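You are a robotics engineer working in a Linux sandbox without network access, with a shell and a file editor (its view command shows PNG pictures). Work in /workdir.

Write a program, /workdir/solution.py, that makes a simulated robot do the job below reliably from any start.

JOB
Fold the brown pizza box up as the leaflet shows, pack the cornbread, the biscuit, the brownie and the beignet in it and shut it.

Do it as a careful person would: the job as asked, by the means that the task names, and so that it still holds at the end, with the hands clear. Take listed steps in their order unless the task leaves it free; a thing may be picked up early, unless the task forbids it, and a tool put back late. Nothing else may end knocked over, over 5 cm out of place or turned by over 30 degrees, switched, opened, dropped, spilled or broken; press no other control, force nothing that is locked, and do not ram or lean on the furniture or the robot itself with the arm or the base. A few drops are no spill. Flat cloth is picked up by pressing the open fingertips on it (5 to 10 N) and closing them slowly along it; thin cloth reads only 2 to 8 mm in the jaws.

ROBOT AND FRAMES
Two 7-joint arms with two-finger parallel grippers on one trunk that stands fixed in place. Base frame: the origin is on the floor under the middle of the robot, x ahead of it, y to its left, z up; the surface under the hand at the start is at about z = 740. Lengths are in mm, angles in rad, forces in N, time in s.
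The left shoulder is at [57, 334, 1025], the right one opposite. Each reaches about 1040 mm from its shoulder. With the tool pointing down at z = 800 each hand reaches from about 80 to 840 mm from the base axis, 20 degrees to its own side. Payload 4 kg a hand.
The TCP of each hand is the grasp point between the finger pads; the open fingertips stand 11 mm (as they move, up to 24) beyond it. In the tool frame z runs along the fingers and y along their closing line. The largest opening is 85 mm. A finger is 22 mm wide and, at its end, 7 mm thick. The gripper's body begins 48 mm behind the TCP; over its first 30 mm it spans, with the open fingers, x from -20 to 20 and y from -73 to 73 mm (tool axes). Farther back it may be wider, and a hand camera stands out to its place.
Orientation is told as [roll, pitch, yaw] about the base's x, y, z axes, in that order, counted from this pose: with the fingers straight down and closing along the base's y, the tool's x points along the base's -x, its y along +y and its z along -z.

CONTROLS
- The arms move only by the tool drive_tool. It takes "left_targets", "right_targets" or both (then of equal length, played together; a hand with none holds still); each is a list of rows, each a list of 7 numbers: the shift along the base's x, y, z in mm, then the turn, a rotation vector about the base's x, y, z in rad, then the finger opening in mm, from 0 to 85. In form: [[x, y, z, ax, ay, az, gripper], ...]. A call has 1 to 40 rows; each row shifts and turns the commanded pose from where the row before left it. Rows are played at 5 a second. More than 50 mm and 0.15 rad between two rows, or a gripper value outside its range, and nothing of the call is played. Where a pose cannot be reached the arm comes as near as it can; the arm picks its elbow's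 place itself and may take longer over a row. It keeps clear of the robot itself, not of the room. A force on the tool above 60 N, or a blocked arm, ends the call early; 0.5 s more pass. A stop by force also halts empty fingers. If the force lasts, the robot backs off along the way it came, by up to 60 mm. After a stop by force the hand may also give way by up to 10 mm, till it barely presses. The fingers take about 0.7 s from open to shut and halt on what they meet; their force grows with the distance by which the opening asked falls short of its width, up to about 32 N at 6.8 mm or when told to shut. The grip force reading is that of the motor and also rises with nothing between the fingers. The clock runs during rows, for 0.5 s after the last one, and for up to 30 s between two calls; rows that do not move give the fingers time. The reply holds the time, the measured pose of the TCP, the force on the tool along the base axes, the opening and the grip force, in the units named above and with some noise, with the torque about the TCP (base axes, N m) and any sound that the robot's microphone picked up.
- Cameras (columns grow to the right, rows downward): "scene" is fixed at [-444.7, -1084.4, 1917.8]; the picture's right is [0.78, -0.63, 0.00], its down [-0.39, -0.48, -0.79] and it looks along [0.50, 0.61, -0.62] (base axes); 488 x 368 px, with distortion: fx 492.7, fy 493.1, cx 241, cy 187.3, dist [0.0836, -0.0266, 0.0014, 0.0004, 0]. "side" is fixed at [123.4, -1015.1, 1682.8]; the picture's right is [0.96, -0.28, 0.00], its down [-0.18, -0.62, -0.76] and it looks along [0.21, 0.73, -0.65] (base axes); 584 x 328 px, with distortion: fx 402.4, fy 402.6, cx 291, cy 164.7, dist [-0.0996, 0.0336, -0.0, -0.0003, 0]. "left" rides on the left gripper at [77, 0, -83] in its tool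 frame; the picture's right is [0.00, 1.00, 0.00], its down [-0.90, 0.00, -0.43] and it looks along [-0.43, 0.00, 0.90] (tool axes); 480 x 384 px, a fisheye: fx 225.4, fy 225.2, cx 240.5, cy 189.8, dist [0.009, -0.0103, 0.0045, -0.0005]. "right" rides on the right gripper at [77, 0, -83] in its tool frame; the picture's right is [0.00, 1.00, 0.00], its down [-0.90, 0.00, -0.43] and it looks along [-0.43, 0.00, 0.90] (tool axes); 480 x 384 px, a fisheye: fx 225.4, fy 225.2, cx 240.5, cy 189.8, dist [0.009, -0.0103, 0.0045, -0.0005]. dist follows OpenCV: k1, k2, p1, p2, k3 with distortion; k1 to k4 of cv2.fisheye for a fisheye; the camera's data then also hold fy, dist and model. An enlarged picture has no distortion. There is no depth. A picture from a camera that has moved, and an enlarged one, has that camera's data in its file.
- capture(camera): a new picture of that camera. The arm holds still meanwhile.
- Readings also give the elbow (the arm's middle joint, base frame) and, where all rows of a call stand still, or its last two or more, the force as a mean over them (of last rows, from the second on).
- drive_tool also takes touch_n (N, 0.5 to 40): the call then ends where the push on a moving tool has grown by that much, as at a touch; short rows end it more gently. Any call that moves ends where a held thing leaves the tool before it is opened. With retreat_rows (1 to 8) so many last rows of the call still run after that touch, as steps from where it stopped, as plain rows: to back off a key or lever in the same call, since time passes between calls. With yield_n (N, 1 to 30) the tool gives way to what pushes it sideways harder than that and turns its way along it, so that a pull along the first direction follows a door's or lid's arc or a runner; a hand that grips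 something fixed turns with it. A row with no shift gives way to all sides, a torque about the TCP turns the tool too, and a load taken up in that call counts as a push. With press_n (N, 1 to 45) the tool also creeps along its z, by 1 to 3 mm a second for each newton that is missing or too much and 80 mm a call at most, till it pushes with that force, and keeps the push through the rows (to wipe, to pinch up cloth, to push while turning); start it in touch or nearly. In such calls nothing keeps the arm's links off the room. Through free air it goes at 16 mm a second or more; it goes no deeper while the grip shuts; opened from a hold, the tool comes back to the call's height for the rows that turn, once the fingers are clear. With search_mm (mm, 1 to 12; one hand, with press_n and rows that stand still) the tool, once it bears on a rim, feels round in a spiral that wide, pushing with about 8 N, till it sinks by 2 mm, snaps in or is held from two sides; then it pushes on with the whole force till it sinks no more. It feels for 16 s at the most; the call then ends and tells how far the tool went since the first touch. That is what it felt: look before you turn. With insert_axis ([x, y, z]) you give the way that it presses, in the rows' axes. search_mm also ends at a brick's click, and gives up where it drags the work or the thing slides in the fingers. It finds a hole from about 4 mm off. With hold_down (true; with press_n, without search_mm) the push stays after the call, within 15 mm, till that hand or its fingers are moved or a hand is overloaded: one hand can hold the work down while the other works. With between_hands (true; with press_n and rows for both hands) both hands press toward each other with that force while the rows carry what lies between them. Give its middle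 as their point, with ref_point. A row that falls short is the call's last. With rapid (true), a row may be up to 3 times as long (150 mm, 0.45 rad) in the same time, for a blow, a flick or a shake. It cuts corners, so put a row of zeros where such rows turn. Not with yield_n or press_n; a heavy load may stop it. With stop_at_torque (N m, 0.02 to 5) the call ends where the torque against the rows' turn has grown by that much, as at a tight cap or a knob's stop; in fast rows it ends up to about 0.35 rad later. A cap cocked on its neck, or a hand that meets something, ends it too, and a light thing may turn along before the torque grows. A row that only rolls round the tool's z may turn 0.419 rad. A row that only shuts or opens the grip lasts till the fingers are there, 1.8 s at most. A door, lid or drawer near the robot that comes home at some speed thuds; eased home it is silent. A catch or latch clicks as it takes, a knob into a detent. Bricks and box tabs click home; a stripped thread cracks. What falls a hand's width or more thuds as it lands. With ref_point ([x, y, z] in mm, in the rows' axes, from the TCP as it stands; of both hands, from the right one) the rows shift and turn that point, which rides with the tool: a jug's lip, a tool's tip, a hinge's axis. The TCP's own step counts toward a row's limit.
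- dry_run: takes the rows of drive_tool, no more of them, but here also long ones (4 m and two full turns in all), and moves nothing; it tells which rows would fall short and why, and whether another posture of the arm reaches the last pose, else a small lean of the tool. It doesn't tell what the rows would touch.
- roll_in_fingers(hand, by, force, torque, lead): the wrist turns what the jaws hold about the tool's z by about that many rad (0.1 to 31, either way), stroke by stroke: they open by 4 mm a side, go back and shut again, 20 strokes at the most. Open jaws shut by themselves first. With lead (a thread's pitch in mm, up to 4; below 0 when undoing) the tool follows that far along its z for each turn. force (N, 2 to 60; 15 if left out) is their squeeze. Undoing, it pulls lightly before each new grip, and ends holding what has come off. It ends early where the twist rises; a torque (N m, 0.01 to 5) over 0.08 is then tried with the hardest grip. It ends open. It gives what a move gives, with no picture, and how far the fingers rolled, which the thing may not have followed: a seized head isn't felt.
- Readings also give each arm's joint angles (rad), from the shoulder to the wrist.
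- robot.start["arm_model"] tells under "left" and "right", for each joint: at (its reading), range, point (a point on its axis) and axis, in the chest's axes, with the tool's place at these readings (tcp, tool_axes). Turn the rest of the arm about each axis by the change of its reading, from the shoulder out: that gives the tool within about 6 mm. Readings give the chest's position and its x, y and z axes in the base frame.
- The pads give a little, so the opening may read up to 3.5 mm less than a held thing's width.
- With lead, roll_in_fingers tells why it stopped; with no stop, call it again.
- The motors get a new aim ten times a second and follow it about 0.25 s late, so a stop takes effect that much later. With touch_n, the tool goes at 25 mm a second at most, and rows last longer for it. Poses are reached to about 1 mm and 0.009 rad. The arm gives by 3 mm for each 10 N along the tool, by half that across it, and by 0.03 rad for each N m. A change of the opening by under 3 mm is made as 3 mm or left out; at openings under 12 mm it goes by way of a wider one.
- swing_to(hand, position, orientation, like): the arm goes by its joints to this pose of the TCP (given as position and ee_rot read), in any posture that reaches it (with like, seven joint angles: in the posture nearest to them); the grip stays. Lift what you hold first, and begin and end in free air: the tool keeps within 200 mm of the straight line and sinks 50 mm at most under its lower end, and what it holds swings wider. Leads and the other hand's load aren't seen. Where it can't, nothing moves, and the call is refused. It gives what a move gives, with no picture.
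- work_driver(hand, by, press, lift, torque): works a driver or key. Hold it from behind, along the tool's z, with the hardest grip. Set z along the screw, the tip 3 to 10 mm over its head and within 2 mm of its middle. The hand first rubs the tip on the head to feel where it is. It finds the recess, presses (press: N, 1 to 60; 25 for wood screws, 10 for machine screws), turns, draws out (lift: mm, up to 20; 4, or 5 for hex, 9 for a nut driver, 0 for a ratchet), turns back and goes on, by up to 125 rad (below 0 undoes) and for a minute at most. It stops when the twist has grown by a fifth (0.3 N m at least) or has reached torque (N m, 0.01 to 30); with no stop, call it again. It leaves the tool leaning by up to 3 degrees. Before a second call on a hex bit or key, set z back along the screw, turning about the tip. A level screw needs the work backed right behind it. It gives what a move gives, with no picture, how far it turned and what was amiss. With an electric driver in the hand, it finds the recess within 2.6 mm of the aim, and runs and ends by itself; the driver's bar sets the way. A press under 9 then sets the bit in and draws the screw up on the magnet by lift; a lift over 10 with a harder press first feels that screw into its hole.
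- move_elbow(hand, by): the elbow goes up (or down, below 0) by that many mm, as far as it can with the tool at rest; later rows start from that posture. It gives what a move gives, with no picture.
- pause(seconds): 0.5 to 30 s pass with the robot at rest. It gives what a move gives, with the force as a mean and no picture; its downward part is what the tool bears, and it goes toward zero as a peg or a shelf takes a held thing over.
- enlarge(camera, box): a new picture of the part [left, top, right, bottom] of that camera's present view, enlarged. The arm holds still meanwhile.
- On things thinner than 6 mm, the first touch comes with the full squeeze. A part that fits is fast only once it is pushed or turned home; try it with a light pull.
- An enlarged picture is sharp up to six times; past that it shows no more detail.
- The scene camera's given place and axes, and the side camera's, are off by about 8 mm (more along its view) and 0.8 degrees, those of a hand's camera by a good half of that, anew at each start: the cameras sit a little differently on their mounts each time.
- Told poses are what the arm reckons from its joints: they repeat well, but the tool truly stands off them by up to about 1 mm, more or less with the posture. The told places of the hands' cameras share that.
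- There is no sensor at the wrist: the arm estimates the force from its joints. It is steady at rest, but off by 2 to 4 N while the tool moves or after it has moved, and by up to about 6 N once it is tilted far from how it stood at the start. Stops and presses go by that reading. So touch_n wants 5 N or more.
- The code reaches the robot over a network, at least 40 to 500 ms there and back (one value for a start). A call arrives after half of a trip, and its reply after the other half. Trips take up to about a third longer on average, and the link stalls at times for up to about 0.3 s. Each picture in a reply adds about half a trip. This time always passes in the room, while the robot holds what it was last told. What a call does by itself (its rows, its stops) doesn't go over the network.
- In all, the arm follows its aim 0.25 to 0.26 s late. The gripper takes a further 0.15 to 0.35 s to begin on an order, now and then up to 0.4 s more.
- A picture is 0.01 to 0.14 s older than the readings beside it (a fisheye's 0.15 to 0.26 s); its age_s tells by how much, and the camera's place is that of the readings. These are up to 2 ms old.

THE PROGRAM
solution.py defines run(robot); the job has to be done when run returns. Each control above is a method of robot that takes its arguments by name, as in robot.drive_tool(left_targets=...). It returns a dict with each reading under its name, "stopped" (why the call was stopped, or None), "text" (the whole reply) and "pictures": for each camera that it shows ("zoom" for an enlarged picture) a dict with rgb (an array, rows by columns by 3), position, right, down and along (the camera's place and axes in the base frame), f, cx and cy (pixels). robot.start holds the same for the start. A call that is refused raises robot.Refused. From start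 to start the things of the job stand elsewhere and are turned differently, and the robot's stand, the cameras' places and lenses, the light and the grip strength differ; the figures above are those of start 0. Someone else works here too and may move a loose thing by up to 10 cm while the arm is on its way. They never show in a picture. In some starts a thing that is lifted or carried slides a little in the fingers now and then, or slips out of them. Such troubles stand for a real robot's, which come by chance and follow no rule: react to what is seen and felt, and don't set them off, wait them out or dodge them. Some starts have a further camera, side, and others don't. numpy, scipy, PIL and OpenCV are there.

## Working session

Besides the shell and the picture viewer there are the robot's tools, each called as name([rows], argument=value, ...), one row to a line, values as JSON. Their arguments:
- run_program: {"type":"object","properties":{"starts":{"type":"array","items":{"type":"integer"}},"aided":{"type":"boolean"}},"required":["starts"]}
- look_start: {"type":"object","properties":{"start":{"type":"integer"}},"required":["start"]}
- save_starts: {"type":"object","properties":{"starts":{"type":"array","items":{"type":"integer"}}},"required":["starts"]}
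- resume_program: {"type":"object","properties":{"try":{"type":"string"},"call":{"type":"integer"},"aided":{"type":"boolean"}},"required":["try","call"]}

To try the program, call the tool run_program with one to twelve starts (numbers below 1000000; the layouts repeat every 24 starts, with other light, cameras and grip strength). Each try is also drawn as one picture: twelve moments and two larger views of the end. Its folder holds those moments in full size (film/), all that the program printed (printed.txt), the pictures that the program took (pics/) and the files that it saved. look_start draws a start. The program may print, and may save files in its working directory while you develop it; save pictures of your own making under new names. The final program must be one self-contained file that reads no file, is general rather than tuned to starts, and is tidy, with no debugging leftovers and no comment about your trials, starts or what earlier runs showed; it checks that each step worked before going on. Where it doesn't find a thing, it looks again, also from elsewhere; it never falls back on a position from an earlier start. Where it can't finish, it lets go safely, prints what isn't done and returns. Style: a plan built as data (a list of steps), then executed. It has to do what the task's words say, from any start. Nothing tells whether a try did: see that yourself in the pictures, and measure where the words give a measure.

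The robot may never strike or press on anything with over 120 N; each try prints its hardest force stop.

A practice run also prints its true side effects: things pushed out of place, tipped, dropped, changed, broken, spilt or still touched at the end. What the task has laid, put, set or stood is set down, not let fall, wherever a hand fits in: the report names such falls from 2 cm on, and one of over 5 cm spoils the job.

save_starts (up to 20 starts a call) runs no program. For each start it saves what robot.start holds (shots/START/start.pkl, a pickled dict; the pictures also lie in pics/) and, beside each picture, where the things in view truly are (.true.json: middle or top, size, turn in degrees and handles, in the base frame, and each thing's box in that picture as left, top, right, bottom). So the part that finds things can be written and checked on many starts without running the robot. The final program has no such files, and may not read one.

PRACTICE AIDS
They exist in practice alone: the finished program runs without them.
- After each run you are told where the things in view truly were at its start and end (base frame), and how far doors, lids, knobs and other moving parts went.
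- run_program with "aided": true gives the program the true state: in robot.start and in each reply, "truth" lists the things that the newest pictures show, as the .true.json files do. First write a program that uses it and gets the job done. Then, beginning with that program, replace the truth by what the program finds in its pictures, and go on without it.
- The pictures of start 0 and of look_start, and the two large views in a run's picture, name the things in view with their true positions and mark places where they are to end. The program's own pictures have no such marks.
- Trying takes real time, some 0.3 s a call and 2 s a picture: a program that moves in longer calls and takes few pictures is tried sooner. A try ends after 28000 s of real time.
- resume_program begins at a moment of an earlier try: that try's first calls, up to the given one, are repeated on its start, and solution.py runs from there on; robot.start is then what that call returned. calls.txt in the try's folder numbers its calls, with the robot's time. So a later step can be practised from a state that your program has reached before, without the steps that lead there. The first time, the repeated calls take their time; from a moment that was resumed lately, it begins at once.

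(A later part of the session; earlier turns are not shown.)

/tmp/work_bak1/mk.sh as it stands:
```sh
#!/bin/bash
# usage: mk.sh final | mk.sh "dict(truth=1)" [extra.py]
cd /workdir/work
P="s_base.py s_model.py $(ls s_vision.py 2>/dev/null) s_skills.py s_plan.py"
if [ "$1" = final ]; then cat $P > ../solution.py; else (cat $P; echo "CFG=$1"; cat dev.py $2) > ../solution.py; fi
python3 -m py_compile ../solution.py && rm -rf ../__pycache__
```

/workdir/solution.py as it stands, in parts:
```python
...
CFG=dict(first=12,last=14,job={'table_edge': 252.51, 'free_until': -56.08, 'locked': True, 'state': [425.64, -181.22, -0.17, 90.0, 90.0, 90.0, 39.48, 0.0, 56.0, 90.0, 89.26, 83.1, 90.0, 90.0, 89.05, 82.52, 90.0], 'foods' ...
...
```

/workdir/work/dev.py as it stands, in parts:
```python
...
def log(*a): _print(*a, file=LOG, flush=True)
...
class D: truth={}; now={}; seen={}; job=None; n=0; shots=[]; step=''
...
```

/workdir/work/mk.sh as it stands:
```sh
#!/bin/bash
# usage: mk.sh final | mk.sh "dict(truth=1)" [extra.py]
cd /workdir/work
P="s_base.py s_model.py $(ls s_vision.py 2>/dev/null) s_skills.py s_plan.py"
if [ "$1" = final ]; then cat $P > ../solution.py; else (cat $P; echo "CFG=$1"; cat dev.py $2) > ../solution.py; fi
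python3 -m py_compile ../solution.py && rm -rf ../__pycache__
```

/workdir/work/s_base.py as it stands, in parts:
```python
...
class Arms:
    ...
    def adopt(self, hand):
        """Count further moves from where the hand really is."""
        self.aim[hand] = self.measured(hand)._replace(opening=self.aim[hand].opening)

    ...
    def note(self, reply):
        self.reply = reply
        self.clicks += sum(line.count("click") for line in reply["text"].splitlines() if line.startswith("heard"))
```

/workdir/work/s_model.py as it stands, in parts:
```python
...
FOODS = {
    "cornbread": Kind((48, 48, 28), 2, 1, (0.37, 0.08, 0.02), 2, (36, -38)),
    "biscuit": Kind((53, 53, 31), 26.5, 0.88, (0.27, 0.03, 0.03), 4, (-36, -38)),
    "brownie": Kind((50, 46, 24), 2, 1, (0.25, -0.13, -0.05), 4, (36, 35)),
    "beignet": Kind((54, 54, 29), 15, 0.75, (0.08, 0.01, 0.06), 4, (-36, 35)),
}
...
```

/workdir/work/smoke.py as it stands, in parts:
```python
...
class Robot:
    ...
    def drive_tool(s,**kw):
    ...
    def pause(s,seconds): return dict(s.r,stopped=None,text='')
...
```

```bash
cd /workdir/work; cat s_vision.py dev.py xg.py res.py
```

```text
# ---------------------------------------------------------------- seeing

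LEAST_STEP = 0.04
TONES = {"table": (0, 0, 0), "board": (-0.19, 0.01, 0), "card": (0.17, 0.02, 0.02),
         **{name: kind.tone for name, kind in FOODS.items()}}


def sample(image, pixels):
    pixels = np.asarray(pixels, np.float32)
    flat = pixels.reshape(-1, pixels.shape[-2], 2)
    return cv2.remap(image, flat, None, cv2.INTER_LINEAR).reshape(pixels.shape[:-1] + image.shape[2:])


class Camera:
    """How far a hand's camera sits off its told pose, and the table's colour in its pictures."""

    def __init__(self):
        self.mount = np.zeros(6)
        self.table_colour = np.full(3, 100.0)


class View:
    """One picture of a hand's fisheye camera."""

    def __init__(self, hand, camera, picture, pose):
        self.hand, self.camera, self.mount, self.lens = hand, camera, camera.mount, picture
        self.told_axes = np.array([picture["right"], picture["down"], picture["along"]]).T
        self.rgb = cv2.GaussianBlur(picture["rgb"].astype(np.float32), (0, 0), 0.8)
        rows, columns = np.indices(self.rgb.shape[:2])
        self.offsets = np.dstack([(columns - picture["cx"]) / picture["f"], (rows - picture["cy"]) / picture["fy"]])
        clear = np.linalg.norm(self.offsets, axis=2) < 1.03
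        (left, row), (right, _) = self.project([pose.position + pose.axes @ (11, y, tip_length(pose.opening))
                                                for y in (-pose.opening / 2, pose.opening / 2)])
        beside_jaws = np.maximum(left - columns, columns - right)
        clear &= rows < row + np.where(beside_jaws < -7, 100, np.clip(beside_jaws - 36, -8, 30))
        self.clear = clear.astype(np.float32)
        self.balance()

    def balance(self):
        """Express each pixel's tone as warmth, greenness and brightness relative to the table."""
        table = self.camera.table_colour
        red, green, blue = np.moveaxis(self.rgb * (table.mean() / table), 2, 0)
        total = red + green + blue + 30
        self.tones = np.dstack([(red - blue) / total, 1.5 * (2 * green - red - blue) / total,
                                0.08 * np.log(total / (table.sum() + 30))]).astype(np.float32)
        self.warmth = np.ascontiguousarray(self.tones[..., 0])

    def likeness(self, name):
        """From -1 to 1: how much nearer each pixel's tone is to this thing's than to any other's."""
        gaps = {thing: np.linalg.norm(self.tones - np.float32(tone), axis=2) for thing, tone in TONES.items()}
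        own = gaps.pop(name)
        return np.clip((np.min(list(gaps.values()), 0) - own) / 0.03, -1, 1) * self.clear

    def at(self, image, points):
        """An image's values where these points show; NaN where they do not."""
        pixels = self.project(points)
        return np.where(sample(self.clear, pixels) > 0.99, sample(image, pixels), np.nan)

    def distort(self, angle):
        return angle * np.polyval([*self.lens["dist"][::-1], 1], np.minimum(angle, 1.5) ** 2)

    def project(self, points, mount=None):
        lens, mount = self.lens, self.mount if mount is None else mount
        local = ((np.asarray(points) - lens["position"]) @ self.told_axes - mount[:3]) @ turn(mount[3:], 1)
        off_axis = np.hypot(local[..., 0], local[..., 1]) + 1e-9
        scale = self.distort(np.arctan2(off_axis, local[..., 2])) / off_axis
        return local[..., :2] * scale[..., None] * (lens["f"], lens["fy"]) + (lens["cx"], lens["cy"])

    def ground(self, height=0):
        """Where the ray of each pixel meets the level this high above the table."""
        radius = np.linalg.norm(self.offsets, axis=2) + 1e-9
        angles = np.linspace(0, 1.5, 60)
        angle = np.interp(radius, self.distort(angles), angles)
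        rays = np.dstack([self.offsets * (np.sin(angle) / radius)[..., None], np.cos(angle)])
        rays = rays @ (self.told_axes @ turn(self.mount[3:], 1)).T
        eye = self.lens["position"] + self.told_axes @ self.mount[:3]
        return eye[:2] + rays[..., :2] * ((eye[2] - TABLE - height) / np.maximum(-rays[..., 2:], 0.05))

    def cover(self, solids):
        """The pixels that solids hide. Each is a stack of rings: (layers, points, 3)."""
        mask = np.zeros(self.clear.shape, np.uint8)
        ends = np.cumsum([solid.shape[1] for solid in solids])[:-1]
        pixels = (np.clip(self.project(np.hstack(solids)), -2000, 2000) * 8).astype(np.int32)
        for rings in np.split(pixels, ends, axis=1):
            for ring in rings:
                cv2.fillPoly(mask, [np.ascontiguousarray(ring)], 1, shift=3)
        return mask

    def silhouette(self, solids):
        """Ring points on the visible outline of solids: their indices and outward normals."""
        covered = self.cover(solids).astype(np.float32)
        rings = [self.project(solid) for solid in solids]
        ahead, behind = (np.hstack([np.roll(ring, k, 1) - ring for ring in rings]).mean(0) * -k for k in (-1, 1))
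        lengths = np.linalg.norm(ahead, axis=1) * np.linalg.norm(behind, axis=1)
        straight = np.flatnonzero((lengths > 0.5) & ((ahead * behind).sum(1) > 0.9 * lengths))
        normals = (ahead + behind)[straight] @ [[0, 1], [-1, 0]]
        normals /= np.linalg.norm(normals, axis=1, keepdims=True)
        points, normals = np.r_[straight, straight], np.r_[normals, -normals]
        pixels = np.hstack(rings)
        layers = (pixels[:, points] * normals).sum(2).argmax(0)
        probes = pixels[layers, points][:, None] + normals[:, None] * np.array([-3, 2.5, 5])[:, None]
        inside = sample(covered, probes) > 0.5
        keep = inside[:, 0] & ~inside[:, 1:].any(1) & (sample(self.clear, probes) > 0.99).all(1)
        return layers[keep], points[keep], normals[keep]

    def edges(self, pixels, normals, reach):
        """How far along each normal the warmth steps down most, and by how much."""
        steps = np.arange(-reach - 2.5, reach + 2.6, 0.5)
        line = pixels[:, None] + normals[:, None] * steps[:, None]
        profile = np.mean([sample(self.warmth, line + normals[:, None, ::-1] * (k, -k)) for k in (-1.5, 0, 1.5)], 0)
        drop = cv2.filter2D(profile, -1, np.array([[1, 2, 2, 1, 0, -1, -2, -2, -1]]) / 6)
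        best = drop[:, 5:-5].argmax(1) + 5
        before, top, after = (drop[np.arange(len(drop)), best + k] for k in (-1, 0, 1))
        return steps[best] + np.clip(0.25 * (after - before) / np.maximum(2 * top - before - after, 1e-6), -0.5, 0.5), top


def climb(score, state, steps, rounds):
    """Pattern search: move along one axis at a time while the score grows, then halve the steps."""
    best, steps = score(state), np.array(steps, float)
    for _ in range(rounds):
        moves = [np.eye(len(state))[i] * steps[i] * sign for i in np.flatnonzero(steps) for sign in (1, -1)]
        for _ in range(12):
            scores = [score(state + move) for move in moves]
            if max(scores) <= best:
                break
            best, state = max(scores), state + moves[int(np.argmax(scores))]
        steps /= 2
    return state


def fit_outline(shape, state, spread, views, reaches=(8, 5, 3, 2, 2)):
    """Fit the outline of shape(state) to where the warmth steps down in the views.

    `spread` tells how far each number of the state may be off. With twelve more numbers in
    it, the mounts of both cameras are fitted too. Returns the state and the share of the
    outline that lies on an edge."""
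    size, spread = len(state), np.asarray(spread, float)
    mounts = {view.hand: view.mount for view in views}
    values = np.concatenate([state, *[mounts.get(hand, np.zeros(6)) for hand in HANDS]])
    prior, free, share = values.copy(), np.flatnonzero(spread), 0.0

    def pixels(values, picks):
        points = np.hstack(shape(values[:size]))
        return [view.project(points[layer, index], values[size + 6 * HANDS.index(view.hand):][:6])
                for view, (layer, index, _) in picks]

    for reach in reaches:
        solids = shape(values[:size])
        picks = [(view, view.silhouette(solids)) for view in views]
        picks = [(view, pick) for view, pick in picks if len(pick[0])]
        if sum(len(pick[0]) for _, pick in picks) < 15:
            return state, 0.0
        now = pixels(values, picks)
        misses, drops = np.hstack([view.edges(at, pick[2], reach) for at, (view, pick) in zip(now, picks)])
        now, normals = np.vstack(now), np.vstack([pick[2] for _, pick in picks])
        slopes = np.array([((np.vstack(pixels(values + np.eye(len(values))[i] * 0.05, picks)) - now) * normals).sum(1)
                           for i in free]).T / 0.05
        change, stiffness = np.zeros(len(free)), 4 / spread[free] ** 2
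        for _ in range(6):
            left_over = misses - slopes @ change
            weights = (drops > LEAST_STEP) / (1 + (left_over / (0.3 * reach)) ** 2) ** 2
            weighted = slopes.T * weights
            change = np.linalg.solve(weighted @ slopes + np.diag(stiffness),
                                     weighted @ misses + stiffness * (prior - values)[free])
        values[free] += change
        share = np.mean((drops > LEAST_STEP) & (np.abs(left_over) < 1.5))
        for hand, mount in mounts.items():
            mount[:] = values[size + 6 * HANDS.index(hand):][:6]
    return values[:size], share


def ring(outline, spacing=5):
    corners = np.array(outline, float)
    return np.vstack([np.linspace(a, b, int(np.linalg.norm(b - a) / spacing) + 1, endpoint=False)
                      for a, b in zip(corners, np.roll(corners, -1, 0))])


def stack(rings, heights):
    return np.array([np.c_[points, np.full(len(points), z)] for points, z in zip(rings, heights)])


FLAT_SOLIDS = {name: stack([ring(panel.outline)] * 3, (0, CARD / 2, CARD)) for name, panel in PANELS.items()}


def box_shape(state):
    box = Box()
    box.state = state
    return [FLAT_SOLIDS[name] @ axes.T + shift for name, (axes, shift) in box.bends().items()]


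def level(xs, ys, height):
    return np.dstack([*np.meshgrid(xs, ys, indexing="ij"), np.full((len(xs), len(ys)), TABLE + height)])


def seen_mean(layers):
    """The mean of the values that were seen, 0 where there is none."""
    return np.nansum(layers, 0) / np.maximum(np.isfinite(layers).sum(0), 1)


def footprint(box, xs, ys):
    """The cells of a grid on the table that lie under the box."""
    mask = np.zeros((len(xs), len(ys)), np.uint8)
    for solid in box_shape(box.state):
        cells = (solid[0, :, 1::-1] - (ys[0], xs[0])) / (xs[1] - xs[0])
        cv2.fillPoly(mask, [np.round(cells).astype(np.int32)], 1)
    return mask


def grown(mask, cells):
    return cv2.dilate(mask.astype(np.uint8), np.ones((2 * cells + 1,) * 2))


def overlap(solids, images):
    """The sum of each view's image over the pixels that the solids cover."""
    return sum(float(image[view.cover(solids) > 0].sum()) for view, image in images.items())


def find_blank(views):
    """The flat blank, as the place where its shape is warmest against its surroundings."""
    xs, ys, around = np.arange(50, 950, 4), np.arange(-950, 550, 4), np.arange(-420, 421, 4)
    layers = np.array([view.at(view.warmth, level(xs, ys, CARD)) for view in views])
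    warmth = np.clip(seen_mean(layers), -0.1, 0.2).astype(np.float32)
    best, box = 0.05, None
    for yaw in range(-60, 61, 2):
        inside = footprint(Box(yaw=yaw), around, around)
        rim, margin = (grown(1 - inside, 5) & inside), grown(inside, 5) - inside
        contrast = cv2.filter2D(warmth, -1, rim / rim.sum() - margin / margin.sum())
        i, j = np.unravel_index(contrast.argmax(), contrast.shape)
        if contrast[i, j] > best:
            best, box = contrast[i, j], Box(xs[i], ys[j], yaw)
    if box is None:
        raise Trouble("the blank is not in sight")
    return box


def calibrate(cameras, views, box):
    """Take the cameras' mounts and the table's colour from views of the flat blank."""
    for camera in cameras.values():
        camera.mount[:] = 0
    spread = np.r_[20, 20, 5, np.zeros(len(box.angles)), [5, 5, 5, 0.5, 0.5, 0.5] * 2]
    box.state, _ = fit_outline(box_shape, box.state, spread, views, (12, 8, 5, 3, 2, 2))
    for view in views:
        state, share = fit_outline(box_shape, box.state, spread[:3], [view])
        if share < 0.4 or np.abs(state - box.state).max() > 4:
            raise Trouble("the views of the blank do not agree")
    for hand, camera in cameras.items():
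        margins = []
        for view in [view for view in views if view.hand == hand]:
            inside = view.cover(box_shape(box.state))
            margin = (grown(inside, 25) > grown(inside, 5)) & (view.clear > 0)
            margins.append(view.rgb[margin & (view.warmth < np.median(view.warmth[inside > 0]) - 0.11)])
        camera.table_colour = np.median(np.vstack(margins), 0)
    for view in views:
        view.balance()


def map_table(views, box):
    """The x of the table's near edge, and the y at which other things begin to stand on it."""
    xs, ys = box.place[0] + np.arange(-400, 400, 3), box.place[1] + np.arange(-700, 700, 3)
    layers = np.array([np.abs(view.at(view.warmth, level(xs, ys, 0))) for view in views])
    blank = grown(footprint(box, xs, ys), 3) > 0
    bare = (layers < 0.028).any(0) & ~blank
    taken = np.isfinite(layers).any(0) & ~bare & ~blank
    first = 4 + np.argmax([(bare[i + 2] & bare[i + 4] & taken[i - 2] & taken[i - 4]).sum()
                           for i in range(4, len(xs) // 2)])
    things = cv2.erode(taken[first + 5:first + 100].astype(np.uint8), np.ones((5, 5))).any(0)
    return xs[first], min(ys[things & (ys > box.place[1])], default=ys[-1]) - 6


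def track_box(box, views, table_edge, loose, unsure):
    """Fit the box to new views. Unsure panels may stand at any angle, loose ones a little off."""
    images = {view: np.clip((view.warmth - 0.08) / 0.04, -1, view.ground()[..., 0] > table_edge) * view.clear
              for view in views}
    names = ["x", "y", "yaw", *box.angles]
    expected = box.state

    def score(state):
        return overlap(box_shape(state), images) - 3 * np.abs(state - expected).sum()

    state = climb(score, expected, np.r_[16, 16, 4, np.zeros(len(box.angles))], 3)
    for name in list(unsure) * 2:
        state = max((np.where(np.array(names) == name, angle, state)
                     for angle in (box.angles[name], *range(0, 91, 6))), key=score)
    if unsure:
        state = climb(score, state, [4, 4, 1] + [4 * (name in unsure) for name in box.angles], 2)
    spread = [10, 10, 3] + [10 if name in unsure else 3 * (name in loose) for name in box.angles]
    state, _ = fit_outline(box_shape, state, spread, views)
    covered = overlap(box_shape(state), {view: np.abs(image) for view, image in images.items()})
    if overlap(box_shape(state), images) < 0.7 * covered or covered < 2000:
        raise Trouble("the box is not in sight")
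    box.state = np.r_[state[:3], np.maximum(state[3:], 0)]


def food_shape(kind, place, rest):
    """A pastry as a stack of rounded rectangles."""
    bearings = np.arange(7.5, 360, 15)
    rim = np.c_[cos(bearings), sin(bearings)]
    outline = ring(np.sign(rim) * (np.array(kind.size[:2]) / 2 - kind.corner) + kind.corner * rim, 4)
    rings = [outline * scale for scale in (kind.top, 1, 1, kind.top)]
    return [Frame(*place).world(stack(rings, rest + kind.size[2] * np.array([0.03, 0.35, 0.65, 0.97])))]


def spot_food(view, name, box, table_edge):
    """Where a pastry lies in a view, or None."""
    kind, likeness = FOODS[name], view.likeness(name)
    xs, ys = table_edge + np.arange(6, 380, 3), view.lens["position"][1] + np.arange(-240, 240, 3)
    alike = view.at(np.maximum(likeness, 0), level(xs, ys, kind.size[2] + BOARD / 2))
    radii = 3 * np.hypot(*np.mgrid[-17:18, -17:18])

    def mean(area):
        seen = cv2.filter2D(np.isfinite(alike).astype(np.float32), -1, area / area.sum())
        return cv2.filter2D(np.nan_to_num(alike), -1, area / area.sum()) / np.maximum(seen, 0.5)

    contrast = cv2.blur(mean(radii < 20) - 2 * mean((radii > 38) & (radii < 52)), (3, 3))
    blobs = cv2.morphologyEx((alike > 0).astype(np.uint8), cv2.MORPH_OPEN, np.ones((3, 3)))
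    _, labels, sizes, _ = cv2.connectedComponentsWithStats(blobs)
    contrast[3 * sizes[:, 2:4].max(1)[labels] > 100] = 0
    i, j = np.unravel_index(contrast.argmax(), contrast.shape)
    if contrast[i, j] < 0.5:
        return None
    food = Food(name, xs[i], ys[j])
    beside = food.world(stack([ring(mirrored([(38, -38), (38, 38)]))], [BOARD]))
    if np.all(np.abs(box.local(food.origin)[:2]) < 86):
        food.rest = CARD
    elif seen_mean(np.sign(view.at(view.likeness("board"), beside).ravel())) > -0.6:
        food.rest = BOARD
    images = {view: cv2.GaussianBlur(likeness, (0, 0), 2.5)}

    def shape(place):
        return food_shape(kind, place, food.rest)

    def score(place):
        return overlap([solid[0 if kind.top == 1 else -1:] for solid in shape(place)], images)

    starts = [climb(score, food.place + (0, 0, yaw), (4, 4, 0), 2) for yaw in range(0, 180, 15)]
    food.place = climb(score, max(starts, key=score), (2, 2, 6), 3)
    if food.rest != CARD:
        food.place, _ = fit_outline(shape, food.place, (5, 5, 20), [view], (5, 3, 2))
    return food




# ================= DEV ONLY =================
import sys, pickle, traceback, time as _time
np.set_printoptions(precision=1, suppress=True, linewidth=220)
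LOG = open('log.txt', 'w')
_print=print
def log(*a): _print(*a, file=LOG, flush=True)
TN = {'right side':'near wall','left side':'far wall','right front ear':'near front ear','left front ear':'far front ear','right back ear':'near back ear','left back ear':'far back ear',
      'right lid wing':'near wing','left lid wing':'far wing','lid flap':'flap','brown pizza box':'box'}
AB = {'near wall':'NW','far wall':'FW','near front ear':'nfe','far front ear':'ffe','near back ear':'nbe','far back ear':'fbe','near wing':'nwg','far wing':'fwg','flap':'flap','front wall':'FR','wall top':'WT','inner wall':'IW','back wall':'BW','lid':'lid'}
class D: truth={}; now={}; seen={}; job=None; n=0; shots=[]; step=''
class Spy:
    def __init__(s, r): s.r=r; s.start=r.start; s.Refused=r.Refused; s.take(r.start)
    def take(s, r):
        if 'truth' in r:
            D.now={}
            for t in r['truth']:
                n=t['name'].replace('brown pizza box ',''); D.now[TN.get(n,n)]=t
            D.truth.update(D.now)
        return r
    def __getattr__(s, k):
        f=getattr(s.r,k)
        def g(**kw):
            r=s.take(f(**kw))
            if k=='capture': D.shots.append((kw['camera'],r['pictures'][kw['camera']],{q:r[q] for q in r if q.startswith(('left_','right_','time'))},dict(D.now)))
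            return r
        return g
def true_place():
    b=D.truth['box']; c=np.array(b['centre'][:2],float); yaw=b['yaw']%360-180
    A=[(0,0)];P=[c]
    for n in ('near wall','far wall','front wall','back wall'):
        if n in D.now: A.append(PANELS[n].hinge);P.append(D.now[n]['pivot'][:2])
    A=np.array(A,float);P=np.array(P);a=A-A.mean(0);p=P-P.mean(0)
    if len(A)>3 and b['tilt']<2:
        y=np.degrees(np.arctan2((a[:,0]*p[:,1]-a[:,1]*p[:,0]).sum(),(a*p).sum()))
        yaw=float(np.clip(y,yaw-.5,yaw+.5)); c=P.mean(0)-turn(Z,yaw)[:2,:2]@A.mean(0)
    return np.array([*c,yaw])
def changes():
    A={AB[n]:round(t['now']) for n,t in D.now.items() if n in AB}
    if 'box' in D.now: b=D.now['box']; A['box']=(*[round(x) for x in b['centre']],round(b['yaw']%360-180),b['tilt'])
    for n in FOODS:
        if n in D.now: A[n[:4]]=(*[round(x) for x in D.now[n]['centre']],D.now[n]['tilt'])
    o=' '.join(f"{n}{a}".replace(' ','') for n,a in sorted(A.items()) if D.seen.get(n,0)!=a); D.seen.update(A); return o
def report(arms, hands, aims=None):
    r=arms.reply; box=D.job.box or Frame(); v=lambda a,f='%.0f':','.join(f%x for x in a)
    fr=sys._getframe(1); names=[]
    while fr:
        if fr.f_code.co_name not in('follow','_follow_','_wait_','report','run','carry_out','<module>','<lambda>') and fr.f_code.co_filename==report.__code__.co_filename: names.append(f'{fr.f_code.co_name}:{fr.f_lineno}')
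        fr=fr.f_back
    std=('time','position','ee_rot','ft_force','wrist_torque','gripper_width','grasp_force','joint angles','elbow','chest','joints allow','mean force','stops so far')
    ex=[l for l in r['text'].split('\n') if l and not any(k in l.split(':')[0] for k in std)]
    o=[]
    for h in hands:
        m=arms.measured(h); tip=box.local(m.position+m.axes[:,2]*tip_length(m.opening))
        e=(m.position-aims[h].position)@box.axes if aims else None
        o.append(f"{h[0]}[{v(tip)}] F[{v(arms.force(h)@box.axes)}] w{m.opening:.0f}/{r[h+'_grasp_force']:.0f}"+(f" e[{v(e)}]" if aims and np.abs(e).max()>2.5 else ''))
    log(' t%.0f'%r['time'],names[0].split(':')[0][:3] if len(names)>1 else '',names[min(1,len(names)-1)] if names[0].split(':')[0] in('travel','press','set_opening') else names[0],*o,'|',changes(),*['!'+e[:200] for e in ex])
_follow=Arms.follow
def _follow_(s, step=40, still=0, touch=None, **paths):
    aims={h:(p if isinstance(p,Pose) else p[-1]) for h,p in paths.items()}
    n=max(1 if isinstance(p,Pose) else len(p) for p in paths.values()); k=CFG.get('fine')
    if k and n>k+1:
        for i in range(0,n,k): _follow_(s,step,still*(i+k>=n),touch,**{h:p[i:i+k] for h,p in paths.items()}); log('     ',elbows(D.job),*[np.array(s.reply[h+'_joint angles']) for h in paths],'Fo',s.force(OTHER[list(paths)[0]]))
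        return
    try: _follow(s,step,still,touch,**paths)
    finally: report(s,list(paths),aims)
Arms.follow=_follow_
_wait=Arms.wait
def _wait_(s,seconds): _wait(s,seconds); report(s,HANDS if seconds>1 else ['left'])
Arms.wait=_wait_
def dump(job, kw):
    D.n+=1
    shots=[(c,{**p,'rgb':cv2.imencode('.png',p['rgb'])[1]},r,t) for c,p,r,t in D.shots]; D.now={}
    for s in D.shots: D.now.update(s[3])
    st={k:v for k,v in job.__dict__.items() if k in('table_edge','free_until','locked')}
    if job.box: st['state']=job.box.state
    st['foods']={n:(f.place,f.rest) for n,f in job.foods.items()}; st['cams']={h:(c.mount,c.table_colour) for h,c in job.cameras.items()}
    pickle.dump(dict(step=D.step,kw=kw,shots=shots,truth=dict(D.truth),now=dict(D.now),place=true_place() if 'box' in D.truth else None,job=st,t=job.arms.reply['time']),open('look%03d.pkl'%D.n,'wb')); D.shots=[]
def elbows(job):
    r=job.arms.reply
    return ' '.join(f"{h[0]}E{np.round(r[h+'_elbow']).astype(int).tolist()} j1 {r[h+'_joint angles'][0]:.1f} j7 {r[h+'_joint angles'][6]:.1f}".replace(', ',',') for h in HANDS)
_look=Job.look
def look(job, unsure=(), hands=HANDS):
    try: return _look(job,unsure,hands)
    finally:
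        dump(job,dict(unsure=list(unsure))); b=job.box
        log('LOOK',D.n,b.place,'err',b.place-true_place() if 'box' in D.now else '',*[f"{AB[n]}={b.angles[n]:.0f}" for n in unsure],elbows(job),changes())
Job.look=look
_lf=Job.look_at_food
def look_at_food(job, view=None):
    seen=_lf(job,view); dump(job,dict(food=seen))
    log('FOOD',D.n,*[f"{n[:4]}{job.foods[n].place}r{job.foods[n].rest:.0f}"+(f"e{job.foods[n].place[:2]-D.now[n]['centre'][:2]}" if n in D.now else '') for n in seen],changes())
    if view: log('TABLE',job.table_edge,job.free_until,job.box.place,*[c.mount for c in job.cameras.values()])
    return seen
Job.look_at_food=look_at_food
_st=still_there
def still_there(job,name,tolerance):
    low=job.arms.measured('left').position[2]<TABLE+100; f=None
    try: f=_st(job,name,tolerance if not(low and CFG.get('lenient')) else 999); return f
    except Trouble:
        if not(low and CFG.get('lenient')): raise
    finally:
        dump(job,dict(still=name)); log('FOOD',D.n,'still',f and (f.place-job.foods[name].place,f.place[:2]-D.now[name]['centre'][:2] if name in D.now else ''),changes())
_cg=choose_grip
def choose_grip(job,food):
    g=_cg(job,food); log('GRIP',g); return g
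def print(*a): _print(*a); log('PRINT',*a)
_carry=carry_out
def carry_out(job, step, refused):
    D.step=step.title; log('=====',D.titles.index(step.title),step.title,'t%.1f'%job.arms.reply['time'],'real %.0f'%(_time.time()-D.t0))
    ok=_carry(job,step,refused); log('  ->',ok,job.box and {AB[n]:round(a) for n,a in job.box.angles.items() if abs(a)>2}); return ok
_init=Job.__init__
def init(job, robot):
    D.job=job; _init(job,robot)
    st=CFG.get('job')
    if st:
        for h in HANDS:
            job.arms.aim[h]=job.arms.aim[h]._replace(opening=0 if job.arms.aim[h].opening<2 else job.arms.aim[h].opening)
            job.cameras[h].mount[:],job.cameras[h].table_colour=st['cams'][h][0],np.array(st['cams'][h][1])
        job.box=Box(); job.box.state=np.array(st['state']); job.table_edge,job.free_until,job.locked=st['table_edge'],st['free_until'],st['locked']
        for n,(p,r) in st['foods'].items(): f=job.foods[n]=Food(n,0,0); f.place=np.array(p); f.rest=r
Job.__init__=init
_run=run
def run(robot):
    D.t0=_time.time()
    global PLAN
    D.titles=[s.title for s in PLAN]; PLAN=PLAN[CFG.get('first',0):CFG.get('last',99)]
    try: _run(Spy(robot))
    except SystemExit: pass
    except Exception: log(traceback.format_exc()); _print(traceback.format_exc()[-300:])

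def grasp(arms, opening):
    r=arms.robot.r
    def row(o,dz=0): return [0,0,dz,0,0,0,float(o)]
    def go(rows,**k): return r.drive_tool(left_targets=rows,**k)
    film=[]
    for i in range(6):
        go([row(55)]*3); r.pause(seconds=.5)
        q=go([row(43,.7),row(43,-.7),row(43,0)][:2+i%2])
        P=[r.capture(camera='left')['pictures']['left']['rgb'] for k in range(7)]; p=r.pause(seconds=1)
        film.append(P); log('XX film',q['left_gripper_width'],q['left_grasp_force'],'->',p['left_gripper_width'],p['left_grasp_force'],'%.1f'%(p['time']-q['time']))
    pickle.dump(film,open('film.pkl','wb'))
    V={'base':lambda:[go([row(43)]*10)],'step6':lambda:[go([row(49.5)]*3),go([row(43)]*10)],'ramp1':lambda:[go([row(o) for o in range(54,43,-1)]+[row(43)]*10)],
       'ramp3':lambda:[go([row(o) for o in (52,49,46)]+[row(43)]*10)],'moving':lambda:[go([row(43,.6*(-1)**k) for k in range(10)])],'o45':lambda:[go([row(45)]*10)],
       'two':lambda:[go([row(46.6)]*3),go([row(43.4)]*10)],'one':lambda:[go([row(43)])],'o44':lambda:[go([row(44)]*10)],'rapid':lambda:[go([row(43)]*10,rapid=True)]}
    out={k:[] for k in V}
    for i in range(8):
      for k,f in V.items():
        go([row(55)]*3); q=f()[-1]; p=r.pause(seconds=1)
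        out[k].append(f"{p['left_gripper_width']}/{p['left_grasp_force']:.0f}"+('!' if q['stopped'] else ''))
    for k in V: log('XX',k,*out[k])
    go([row(66)]*3); raise SystemExit
# usage: res.py RUN STEP [last] [extra cfg] [extra.py] : build solution.py to resume RUN at the start of plan step STEP; prints the call number
import sys,re,pickle,subprocess,numpy as np
run,step=sys.argv[1],int(sys.argv[2]); last=int(sys.argv[3]) if len(sys.argv)>3 else 99
L=open(f'/workdir/runs/{run}/log.txt').read().split('\n'); i=next(k for k,l in enumerate(L) if l.startswith(f'===== {step} '))
n=[int(l.split()[1]) for l in L[:i] if l.startswith(('LOOK','FOOD'))][-1]
d=pickle.load(open(f'/workdir/runs/{run}/look{n:03d}.pkl','rb'))
def plain(o):
    if isinstance(o,dict): return {k:plain(v) for k,v in o.items()}
    if isinstance(o,(list,tuple,np.ndarray)): return [plain(v) for v in o]
    return o if isinstance(o,(bool,str,type(None))) else bool(o) if isinstance(o,np.bool_) else round(float(o),2)
C=[l.split() for l in open(f'/workdir/runs/{run}/calls.txt') if l[0].isdigit()]
call=max(int(c[0]) for c in C if c[3].startswith('drive') and float(c[1])<=d['t']+.06)
cfg=f"dict(first={step},last={last},job={plain(d['job'])},{sys.argv[4] if len(sys.argv)>4 else ''})"
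subprocess.run(['/workdir/work/mk.sh',cfg,*sys.argv[5:]]); print('resume',run,'call',call,'t',d['t'])
```

```bash
cd /workdir/work; cat > xh.py <<'EOF'

SQ=CFG.get('sq',dict(cornbread=1.5,biscuit=2,brownie=2.5,beignet=2))
for _n in SQ: FOODS[_n]=FOODS[_n]._replace(squeeze=SQ[_n])
def grasp(arms, opening):
    r=arms.robot.r
    def row(o,dz=0): return [0,0,dz,0,0,0,float(o)]
    def go(rows,**k): return r.drive_tool(left_targets=rows,**k)
    out=[]
    for i in range(CFG.get('reps',25)):
        if i: go([row(opening+7)]*2)
        go([row(opening+3.3)]*2); q=go([row(opening)]*4); p=r.pause(seconds=1)
        out.append(f"{p['left_gripper_width']}/{p['left_grasp_force']:.1f}"+('!' if q['stopped'] else ''))
    log('XX',D.step,opening,*out)
    arms.note(p); arms.adopt('left'); arms.aim['left']=arms.aim['left']._replace(opening=opening)
    return opening
EOF
python3 res.py 037_start73 10 14 "lenient=1" xh.py; python3 smoke.py | tail -3; grep -n "still" ../runs/037_start*/log.txt | sed 's/array//g; s/..\/runs\/037_//; s/log.txt://' | awk '{$2="";print}' | cut -c1-110 | head -100
```

```text
resume 037_start73 call 449 t 891.0
The box is folded, packed and shut.
352 calls
start65/279:FOOD  still (([ 0. , -0.1, -0.8]), ([ 0.2, -1.6]))
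start65/283:FOOD  still (([ 1.3, -9.9, 0. ]), ([ 1.5, -11.5]))
start65/285:FOOD  still (([ 3.9, -11.5, 6.1]), ([ 4.1, -13.1]))
start65/308:FOOD  still (([0.5, 0.5, 4.5]), ([1.7, 0.1]))
start65/312:FOOD  still (([ 0.4, 0.3, -1.9]), ([2.1, 0.4]))
start65/314:FOOD  still (([ 0.7, 0.6, -1.4]), ([2.4, 0.7]))
start65/337:FOOD  still (([-0.4, -4.2, -1.8]), ([ 0.3, -4. ]))
start65/341:FOOD  still (([1.3, 1.3, 1.6]), ([ 1.6, -2.7]))
start65/343:FOOD  still (([ 3.8, 2.2, -88.5]), ([ 4.1, -1.7]))
start65/366:FOOD  still (([ 0. , -0. , 1.2]), ([ 0.9, -0.4]))
start65/370:FOOD  still (([0.9, 0.2, 0.9]), ([ 1.8, -0.1]))
start65/372:FOOD  still (([1.6, 2.8, 1.1]), ([2.5, 2.5]))
start66/281:FOOD  still (([-0.2, -0.5, -0.3]), ([ 0.7, -0.5]))
start66/285:FOOD  still (([ 1.1, -1.4, 0.2]), ([ 1.8, -1.9]))
start66/287:FOOD  still (([ 8. , -5.8, 24.6]), ([ 8.7, -6.3]))
start66/310:FOOD  still (([ 0.4, 0.8, -13.5]), ([1.1, 0.8]))
start66/314:FOOD  still (([0.2, 0.5, 5.3]), ([1.3, 1.3]))
start66/316:FOOD  still (([0.6, 0.7, 1.9]), ([1.7, 1.5]))
start66/339:FOOD  still (([ 0.3, -1.6, -0.2]), ([ 2. , -3.1]))
start66/343:FOOD  still (([ 0.2, 1.3, -0.2]), ([ 2.2, -1.7]))
start66/345:FOOD  still (([ -3.3, 3.5, -91.7]), ([-1.4, 0.4]))
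start66/369:FOOD  still (([-0.5, -0. , -0.7]), ([-0.1, 0.8]))
start66/373:FOOD  still (([-1.2, 4.5, 6. ]), ([-1.3, 5.3]))
start66/375:FOOD  still (([-0.2, 7.1, 3.1]), ([-0.3, 7.8]))
start67/255:FOOD  still (([-0.7, -1.4, 0.2]), ([ 1.2, -2. ]))
start67/259:FOOD  still (([-0.4, 0.3, -0.3]), ([ 0.8, -1.7]))
start67/261:FOOD  still (([-1.1, -0.2, -0.2]), ([ 0.1, -2.2]))
start67/284:FOOD  still (([ 0.3, 0.9, -15. ]), ([1.4, 0. ]))
start67/288:FOOD  still (([0.3, 0.3, 8. ]), ([1.7, 0.3]))
start67/290:FOOD  still (([1. , 0.5, 7.7]), ([2.3, 0.5]))
start67/313:FOOD  still (([0.7, 0. , 0.7]), ([1.6, 0.4]))
start67/317:FOOD  still (([-0.1, -2.9, -0.1]), ([ 1.5, -2.6]))
start67/319:FOOD  still (([ -3.4, -0.9, -90.9]), ([-1.8, -0.5]))
start67/342:FOOD  still (([-0.5, -0.1, -1.3]), ([ 0.9, -0.1]))
start67/346:FOOD  still (([-0.6, -0.7, -6.4]), ([ 0.3, -0.7]))
start67/348:FOOD  still (([1.2, 3.4, 0.2]), ([2.1, 3.4]))
start68/269:FOOD  still (([-0.1, 0.2, -0.3]), ([-0.2, -0.2]))
start68/273:FOOD  still (([-0.1, -1.1, 0.2]), ([-0.3, -1.3]))
start68/275:FOOD  still (([-0.2, -1.4, -0. ]), ([-0.4, -1.6]))
start68/298:FOOD  still (([ 0.5, 0.7, -12.1]), ([0.5, 0.1]))
start68/302:FOOD  still (([0.5, 0.5, 9.7]), ([1.1, 0.6]))
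start68/304:FOOD  still (([0.6, 0.9, 8.1]), ([1.1, 1. ]))
start68/327:FOOD  still (([-0.1, -3.2, -1.4]), ([-0.4, -2.5]))
start68/331:FOOD  still (([0.3, 0.9, 0.2]), ([-0.1, -1.6]))
start68/333:FOOD  still (([1. , 1.2, 2.2]), ([ 0.6, -1.3]))
start68/356:FOOD  still (([-0.3, -0. , -0.8]), ([-0.3, 0.5]))
start68/360:FOOD  still (([ 0.1, 0.7, -4.8]), ([-0.2, 1.2]))
start68/362:FOOD  still (([1.5, 2.8, 1.6]), ([1.2, 3.3]))
start69/328:FOOD  still (([-0.2, -0.4, 0.4]), ([1.1, 0.5]))
start69/332:FOOD  still (([ 0.7, 0.4, -0.2]), ([1.7, 0.9]))
start69/334:FOOD  still (([ 1.3, 0.8, -0.2]), ([2.4, 1.3]))
start69/357:FOOD  still (([0.9, 0.9, 7.5]), ([1.6, 1.7]))
start69/361:FOOD  still (([ 1.3, 1. , -7. ]), ([2.9, 2.7]))
start69/363:FOOD  still (([ 0.9, 1.6, 15.3]), ([2.5, 3.3]))
start69/386:FOOD  still (([ 1. , -1.6, 2.4]), ([ 1.9, -1.7]))
start69/390:FOOD  still (([-0.7, 1.8, 2.5]), ([1.2, 0.1]))
start69/392:FOOD  still (([0.3, 2.1, 0.6]), ([2.1, 0.4]))
start69/415:FOOD  still (([-0.4, 0.1, 0.3]), ([0.3, 1.9]))
start69/419:FOOD  still (([-0.6, -0.1, -1.7]), ([-0.3, 1.8]))
start69/421:FOOD  still (([-0. , 2.5, 9.4]), ([0.2, 4.5]))
start70/278:FOOD  still (([-0.6, -0.1, 0.2]), ([-0.1, -1.3]))
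start70/282:FOOD  still (([ 1.9, -10.5, -0.3]), ([ 1.9, -11.7]))
start70/284:FOOD  still (([ 5.6, -5.5, 17. ]), ([ 5.5, -6.7]))
start70/307:FOOD  still (([0.4, 0.7, 3. ]), ([ 0.3, -1.1]))
start70/311:FOOD  still (([12.7, 47.4, -3. ]), ([ 0. , -1.7]))
start70/313:FOOD  still (([12.3, 47.3, -2.7]), ([-0.4, -1.8]))
start70/344:FOOD  still (([ 0. , 0.3, -6. ]), ([-0.3, -0.6]))
start70/348:FOOD  still (([0.9, 0.5, 9.4]), ([ 0.5, -0.1]))
start70/350:FOOD  still (([ 1.8, 1.2, 11.8]), ([1.4, 0.5]))
start70/373:FOOD  still (([-0.2, 0. , -0.1]), ([-0.6, 0.6]))
start70/377:FOOD  still (([ 0.3, -3.9, 0.2]), ([-0.4, -3.3]))
start70/379:FOOD  still (([ 4.3, -1.1, -89.1]), ([ 3.7, -0.5]))
start70/402:FOOD  still (([-0.3, -0.4, 0.9]), ([-0.7, -0.9]))
start70/406:FOOD  still (([-1.8, 4.7, 0.7]), ([-2.5, 3.8]))
start70/408:FOOD  still (([-0.4, 5.7, -8.1]), ([-1. , 4.8]))
start71/295:FOOD  still (([0.1, 0.1, 0.5]), ([ 1.8, -0.2]))
start71/299:FOOD  still (([-0.2, -1.4, -0.5]), ([ 1.6, -1.6]))
start71/301:FOOD  still (([-1. , -0.9, -2.4]), ([ 0.8, -1.1]))
start71/324:FOOD  still (([0.2, 0.3, 8.9]), ([ 1.2, -0.1]))
start71/328:FOOD  still (([ 0.5, -0.7, -2.5]), ([ 1.7, -0.8]))
start71/330:FOOD  still (([-0.3, -0.4, -1.3]), ([ 0.9, -0.4]))
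start71/353:FOOD  still (([ 0.8, -4. , -0.3]), ([ 1.5, -2.7]))
start71/357:FOOD  still (([0.5, 1.7, 1.4]), ([ 2., -1.]))
start71/359:FOOD  still (([-0.8, 1.4, -0.2]), ([ 0.7, -1.3]))
start71/382:FOOD  still (([ 0.8, -0.5, -0.4]), ([ 0.8, -0.2]))
start71/386:FOOD  still (([ 6.5, 0.1, -1.8]), ([ 7.3, -0.1]))
start71/388:FOOD  still (([ 9.1, 0.5, -0.6]), ([9.8, 0.3]))
start73/429:FOOD  still (([ 0.6, -0.8, 0.1]), ([-0.2, -1.4]))
start73/433:FOOD  still (([ 0.5, -0.4, 0. ]), ([ 0.2, -1.8]))
start73/435:FOOD  still (([ 0.5, -3.3, -7.8]), ([ 0.3, -4.7]))
start73/458:FOOD  still (([ -0.3, 1.4, -16.6]), ([-0.9, 0.6]))
start73/462:FOOD  still (([0.8, 0.6, 8. ]), ([-0.1, 1.2]))
start73/464:FOOD  still (([ 1.7, 0.6, 15.8]), ([0.8, 1.2]))
start73/487:FOOD  still (([ 1.2, -0.6, 0.5]), ([-0.4, 0.1]))
start73/491:FOOD  still (([-0.4, -2. , -0.8]), ([-0.9, -1.9]))
start73/493:FOOD  still (([ 2. , -0.6, -87.7]), ([ 1.6, -0.5]))
start73/516:FOOD  still (([ 0.4, -0.7, 0.6]), ([-0.2, -0.7]))
start73/520:FOOD  still (([0.9, 0.2, 1.7]), ([ 0.7, -0.4]))
start73/522:FOOD  still (([1.7, 0.7, 1.5]), ([1.5, 0. ]))
```

resume_program(try="037_start73", call=449, aided=true)

```text
start 73: the program ran to its end; ended at 2935 s after 1337 calls; force stops 0; side effects: none; picture: runs/044_start73/film.png
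truly, at the start (base frame, mm): brown pizza box middle [494.0, -295.0, 741.0], turned 151.0 degrees; cornbread middle [327.0, 97.0, 764.0], turned -77.0 degrees; brown pizza box inside top [493.0, -296.0, 743.0], turned 151.0 degrees; biscuit middle [340.0, 13.0, 765.0], turned -81.0 degrees; brownie middle [411.0, 110.0, 762.0], turned -84.0 degrees; beignet middle [424.0, 26.0, 764.0], turned -74.0 degrees; box leaflet middle [591.0, 148.0, 873.0], turned -91.0 degrees; blue serving board middle [376.0, 61.0, 745.0], turned -81.0 degrees; brown pizza box back wall middle [436.0, -399.0, 741.0], turned to -0.0 degrees (shut 90.0, open 0.0); brown pizza box right side middle [394.0, -239.0, 741.0], turned to -0.0 degrees (shut 90.0, open 0.0); brown pizza box right back ear middle [337.0, -342.0, 741.0], turned to 0.0 degrees (shut 90.0, open 0.0); brown pizza box left side middle [593.0, -350.0, 741.0], turned to -0.0 degrees (shut 90.0, open 0.0); brown pizza box left back ear middle [536.0, -453.0, 741.0], turned to 0.0 degrees (shut 90.0, open 0.0); brown pizza box front wall middle [551.0, -190.0, 741.0], turned to -0.0 degrees (shut 90.0, open 0.0); brown pizza box right front ear middle [451.0, -136.0, 741.0], turned to -0.0 degrees (shut 90.0, open 0.0); brown pizza box lid middle [381.0, -499.0, 741.0], turned to 0.0 degrees (shut 90.0, open 0.0)
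truly, at the end (base frame, mm): brown pizza box middle [426.0, -182.0, 741.0], turned 180.0 degrees; cornbread middle [462.0, -218.0, 757.0], turned -90.0 degrees; brown pizza box inside top [426.0, -184.0, 743.0], turned 180.0 degrees; biscuit middle [391.0, -219.0, 758.0], turned -53.0 degrees; brownie middle [462.0, -140.0, 765.0], turned 0.0 degrees; beignet middle [422.0, 25.0, 764.0], turned -73.0 degrees; brown pizza box lid flap middle [424.0, -449.0, 908.0], turned to 53.9 degrees (shut 90.0, open 0.0); brown pizza box wall top middle [426.0, -94.0, 797.0], turned to 85.1 degrees (shut 90.0, open 0.0); brown pizza box inner wall middle [426.0, -98.0, 770.0], turned to 94.1 degrees (shut 90.0, open 0.0); brown pizza box front wall middle [426.0, -90.0, 769.0], turned to 89.5 degrees (shut 90.0, open 0.0); brown pizza box left front ear middle [484.0, -94.0, 770.0], turned to 89.6 degrees (shut 90.0, open 0.0); brown pizza box left side middle [513.0, -183.0, 769.0], turned to 88.9 degrees (shut 90.0, open 0.0); brown pizza box right side middle [339.0, -182.0, 769.0], turned to 88.9 degrees (shut 90.0, open 0.0); brown pizza box left back ear middle [483.0, -274.0, 770.0], turned to 84.3 degrees (shut 90.0, open 0.0); brown pizza box right back ear middle [367.0, -273.0, 770.0], turned to 84.3 degrees (shut 90.0, open 0.0); brown pizza box back wall middle [425.0, -297.0, 757.0], turned to 34.9 degrees (shut 90.0, open 0.0)
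truly, parts that move: brown pizza box back wall turns from 90 (shut) to 0 (open) degrees: -0 at the start, -0 to 34.9 on the way, 34.9 at the end; brown pizza box right side turns from 90 (shut) to 0 (open) degrees: -0 at the start, -0 to 88.9 on the way, 88.9 at the end; brown pizza box right back ear turns from 90 (shut) to 0 (open) degrees: 0 at the start, 0 to 84.3 on the way, 84.3 at the end; brown pizza box left side turns from 90 (shut) to 0 (open) degrees: -0 at the start, -0 to 88.9 on the way, 88.9 at the end; brown pizza box left back ear turns from 90 (shut) to 0 (open) degrees: 0 at the start, 0 to 84.3 on the way, 84.3 at the end; brown pizza box front wall turns from 90 (shut) to 0 (open) degrees: -0 at the start, -0 to 89.5 on the way, 89.5 at the end; brown pizza box right front ear turns from 90 (shut) to 0 (open) degrees: -0 at the start, -0 to -0 on the way, -0 at the end; brown pizza box lid turns from 90 (shut) to 0 (open) degrees: 0 at the start, 0 to 5.6 on the way, 5.6 at the end
Not done: pack the beignet
```

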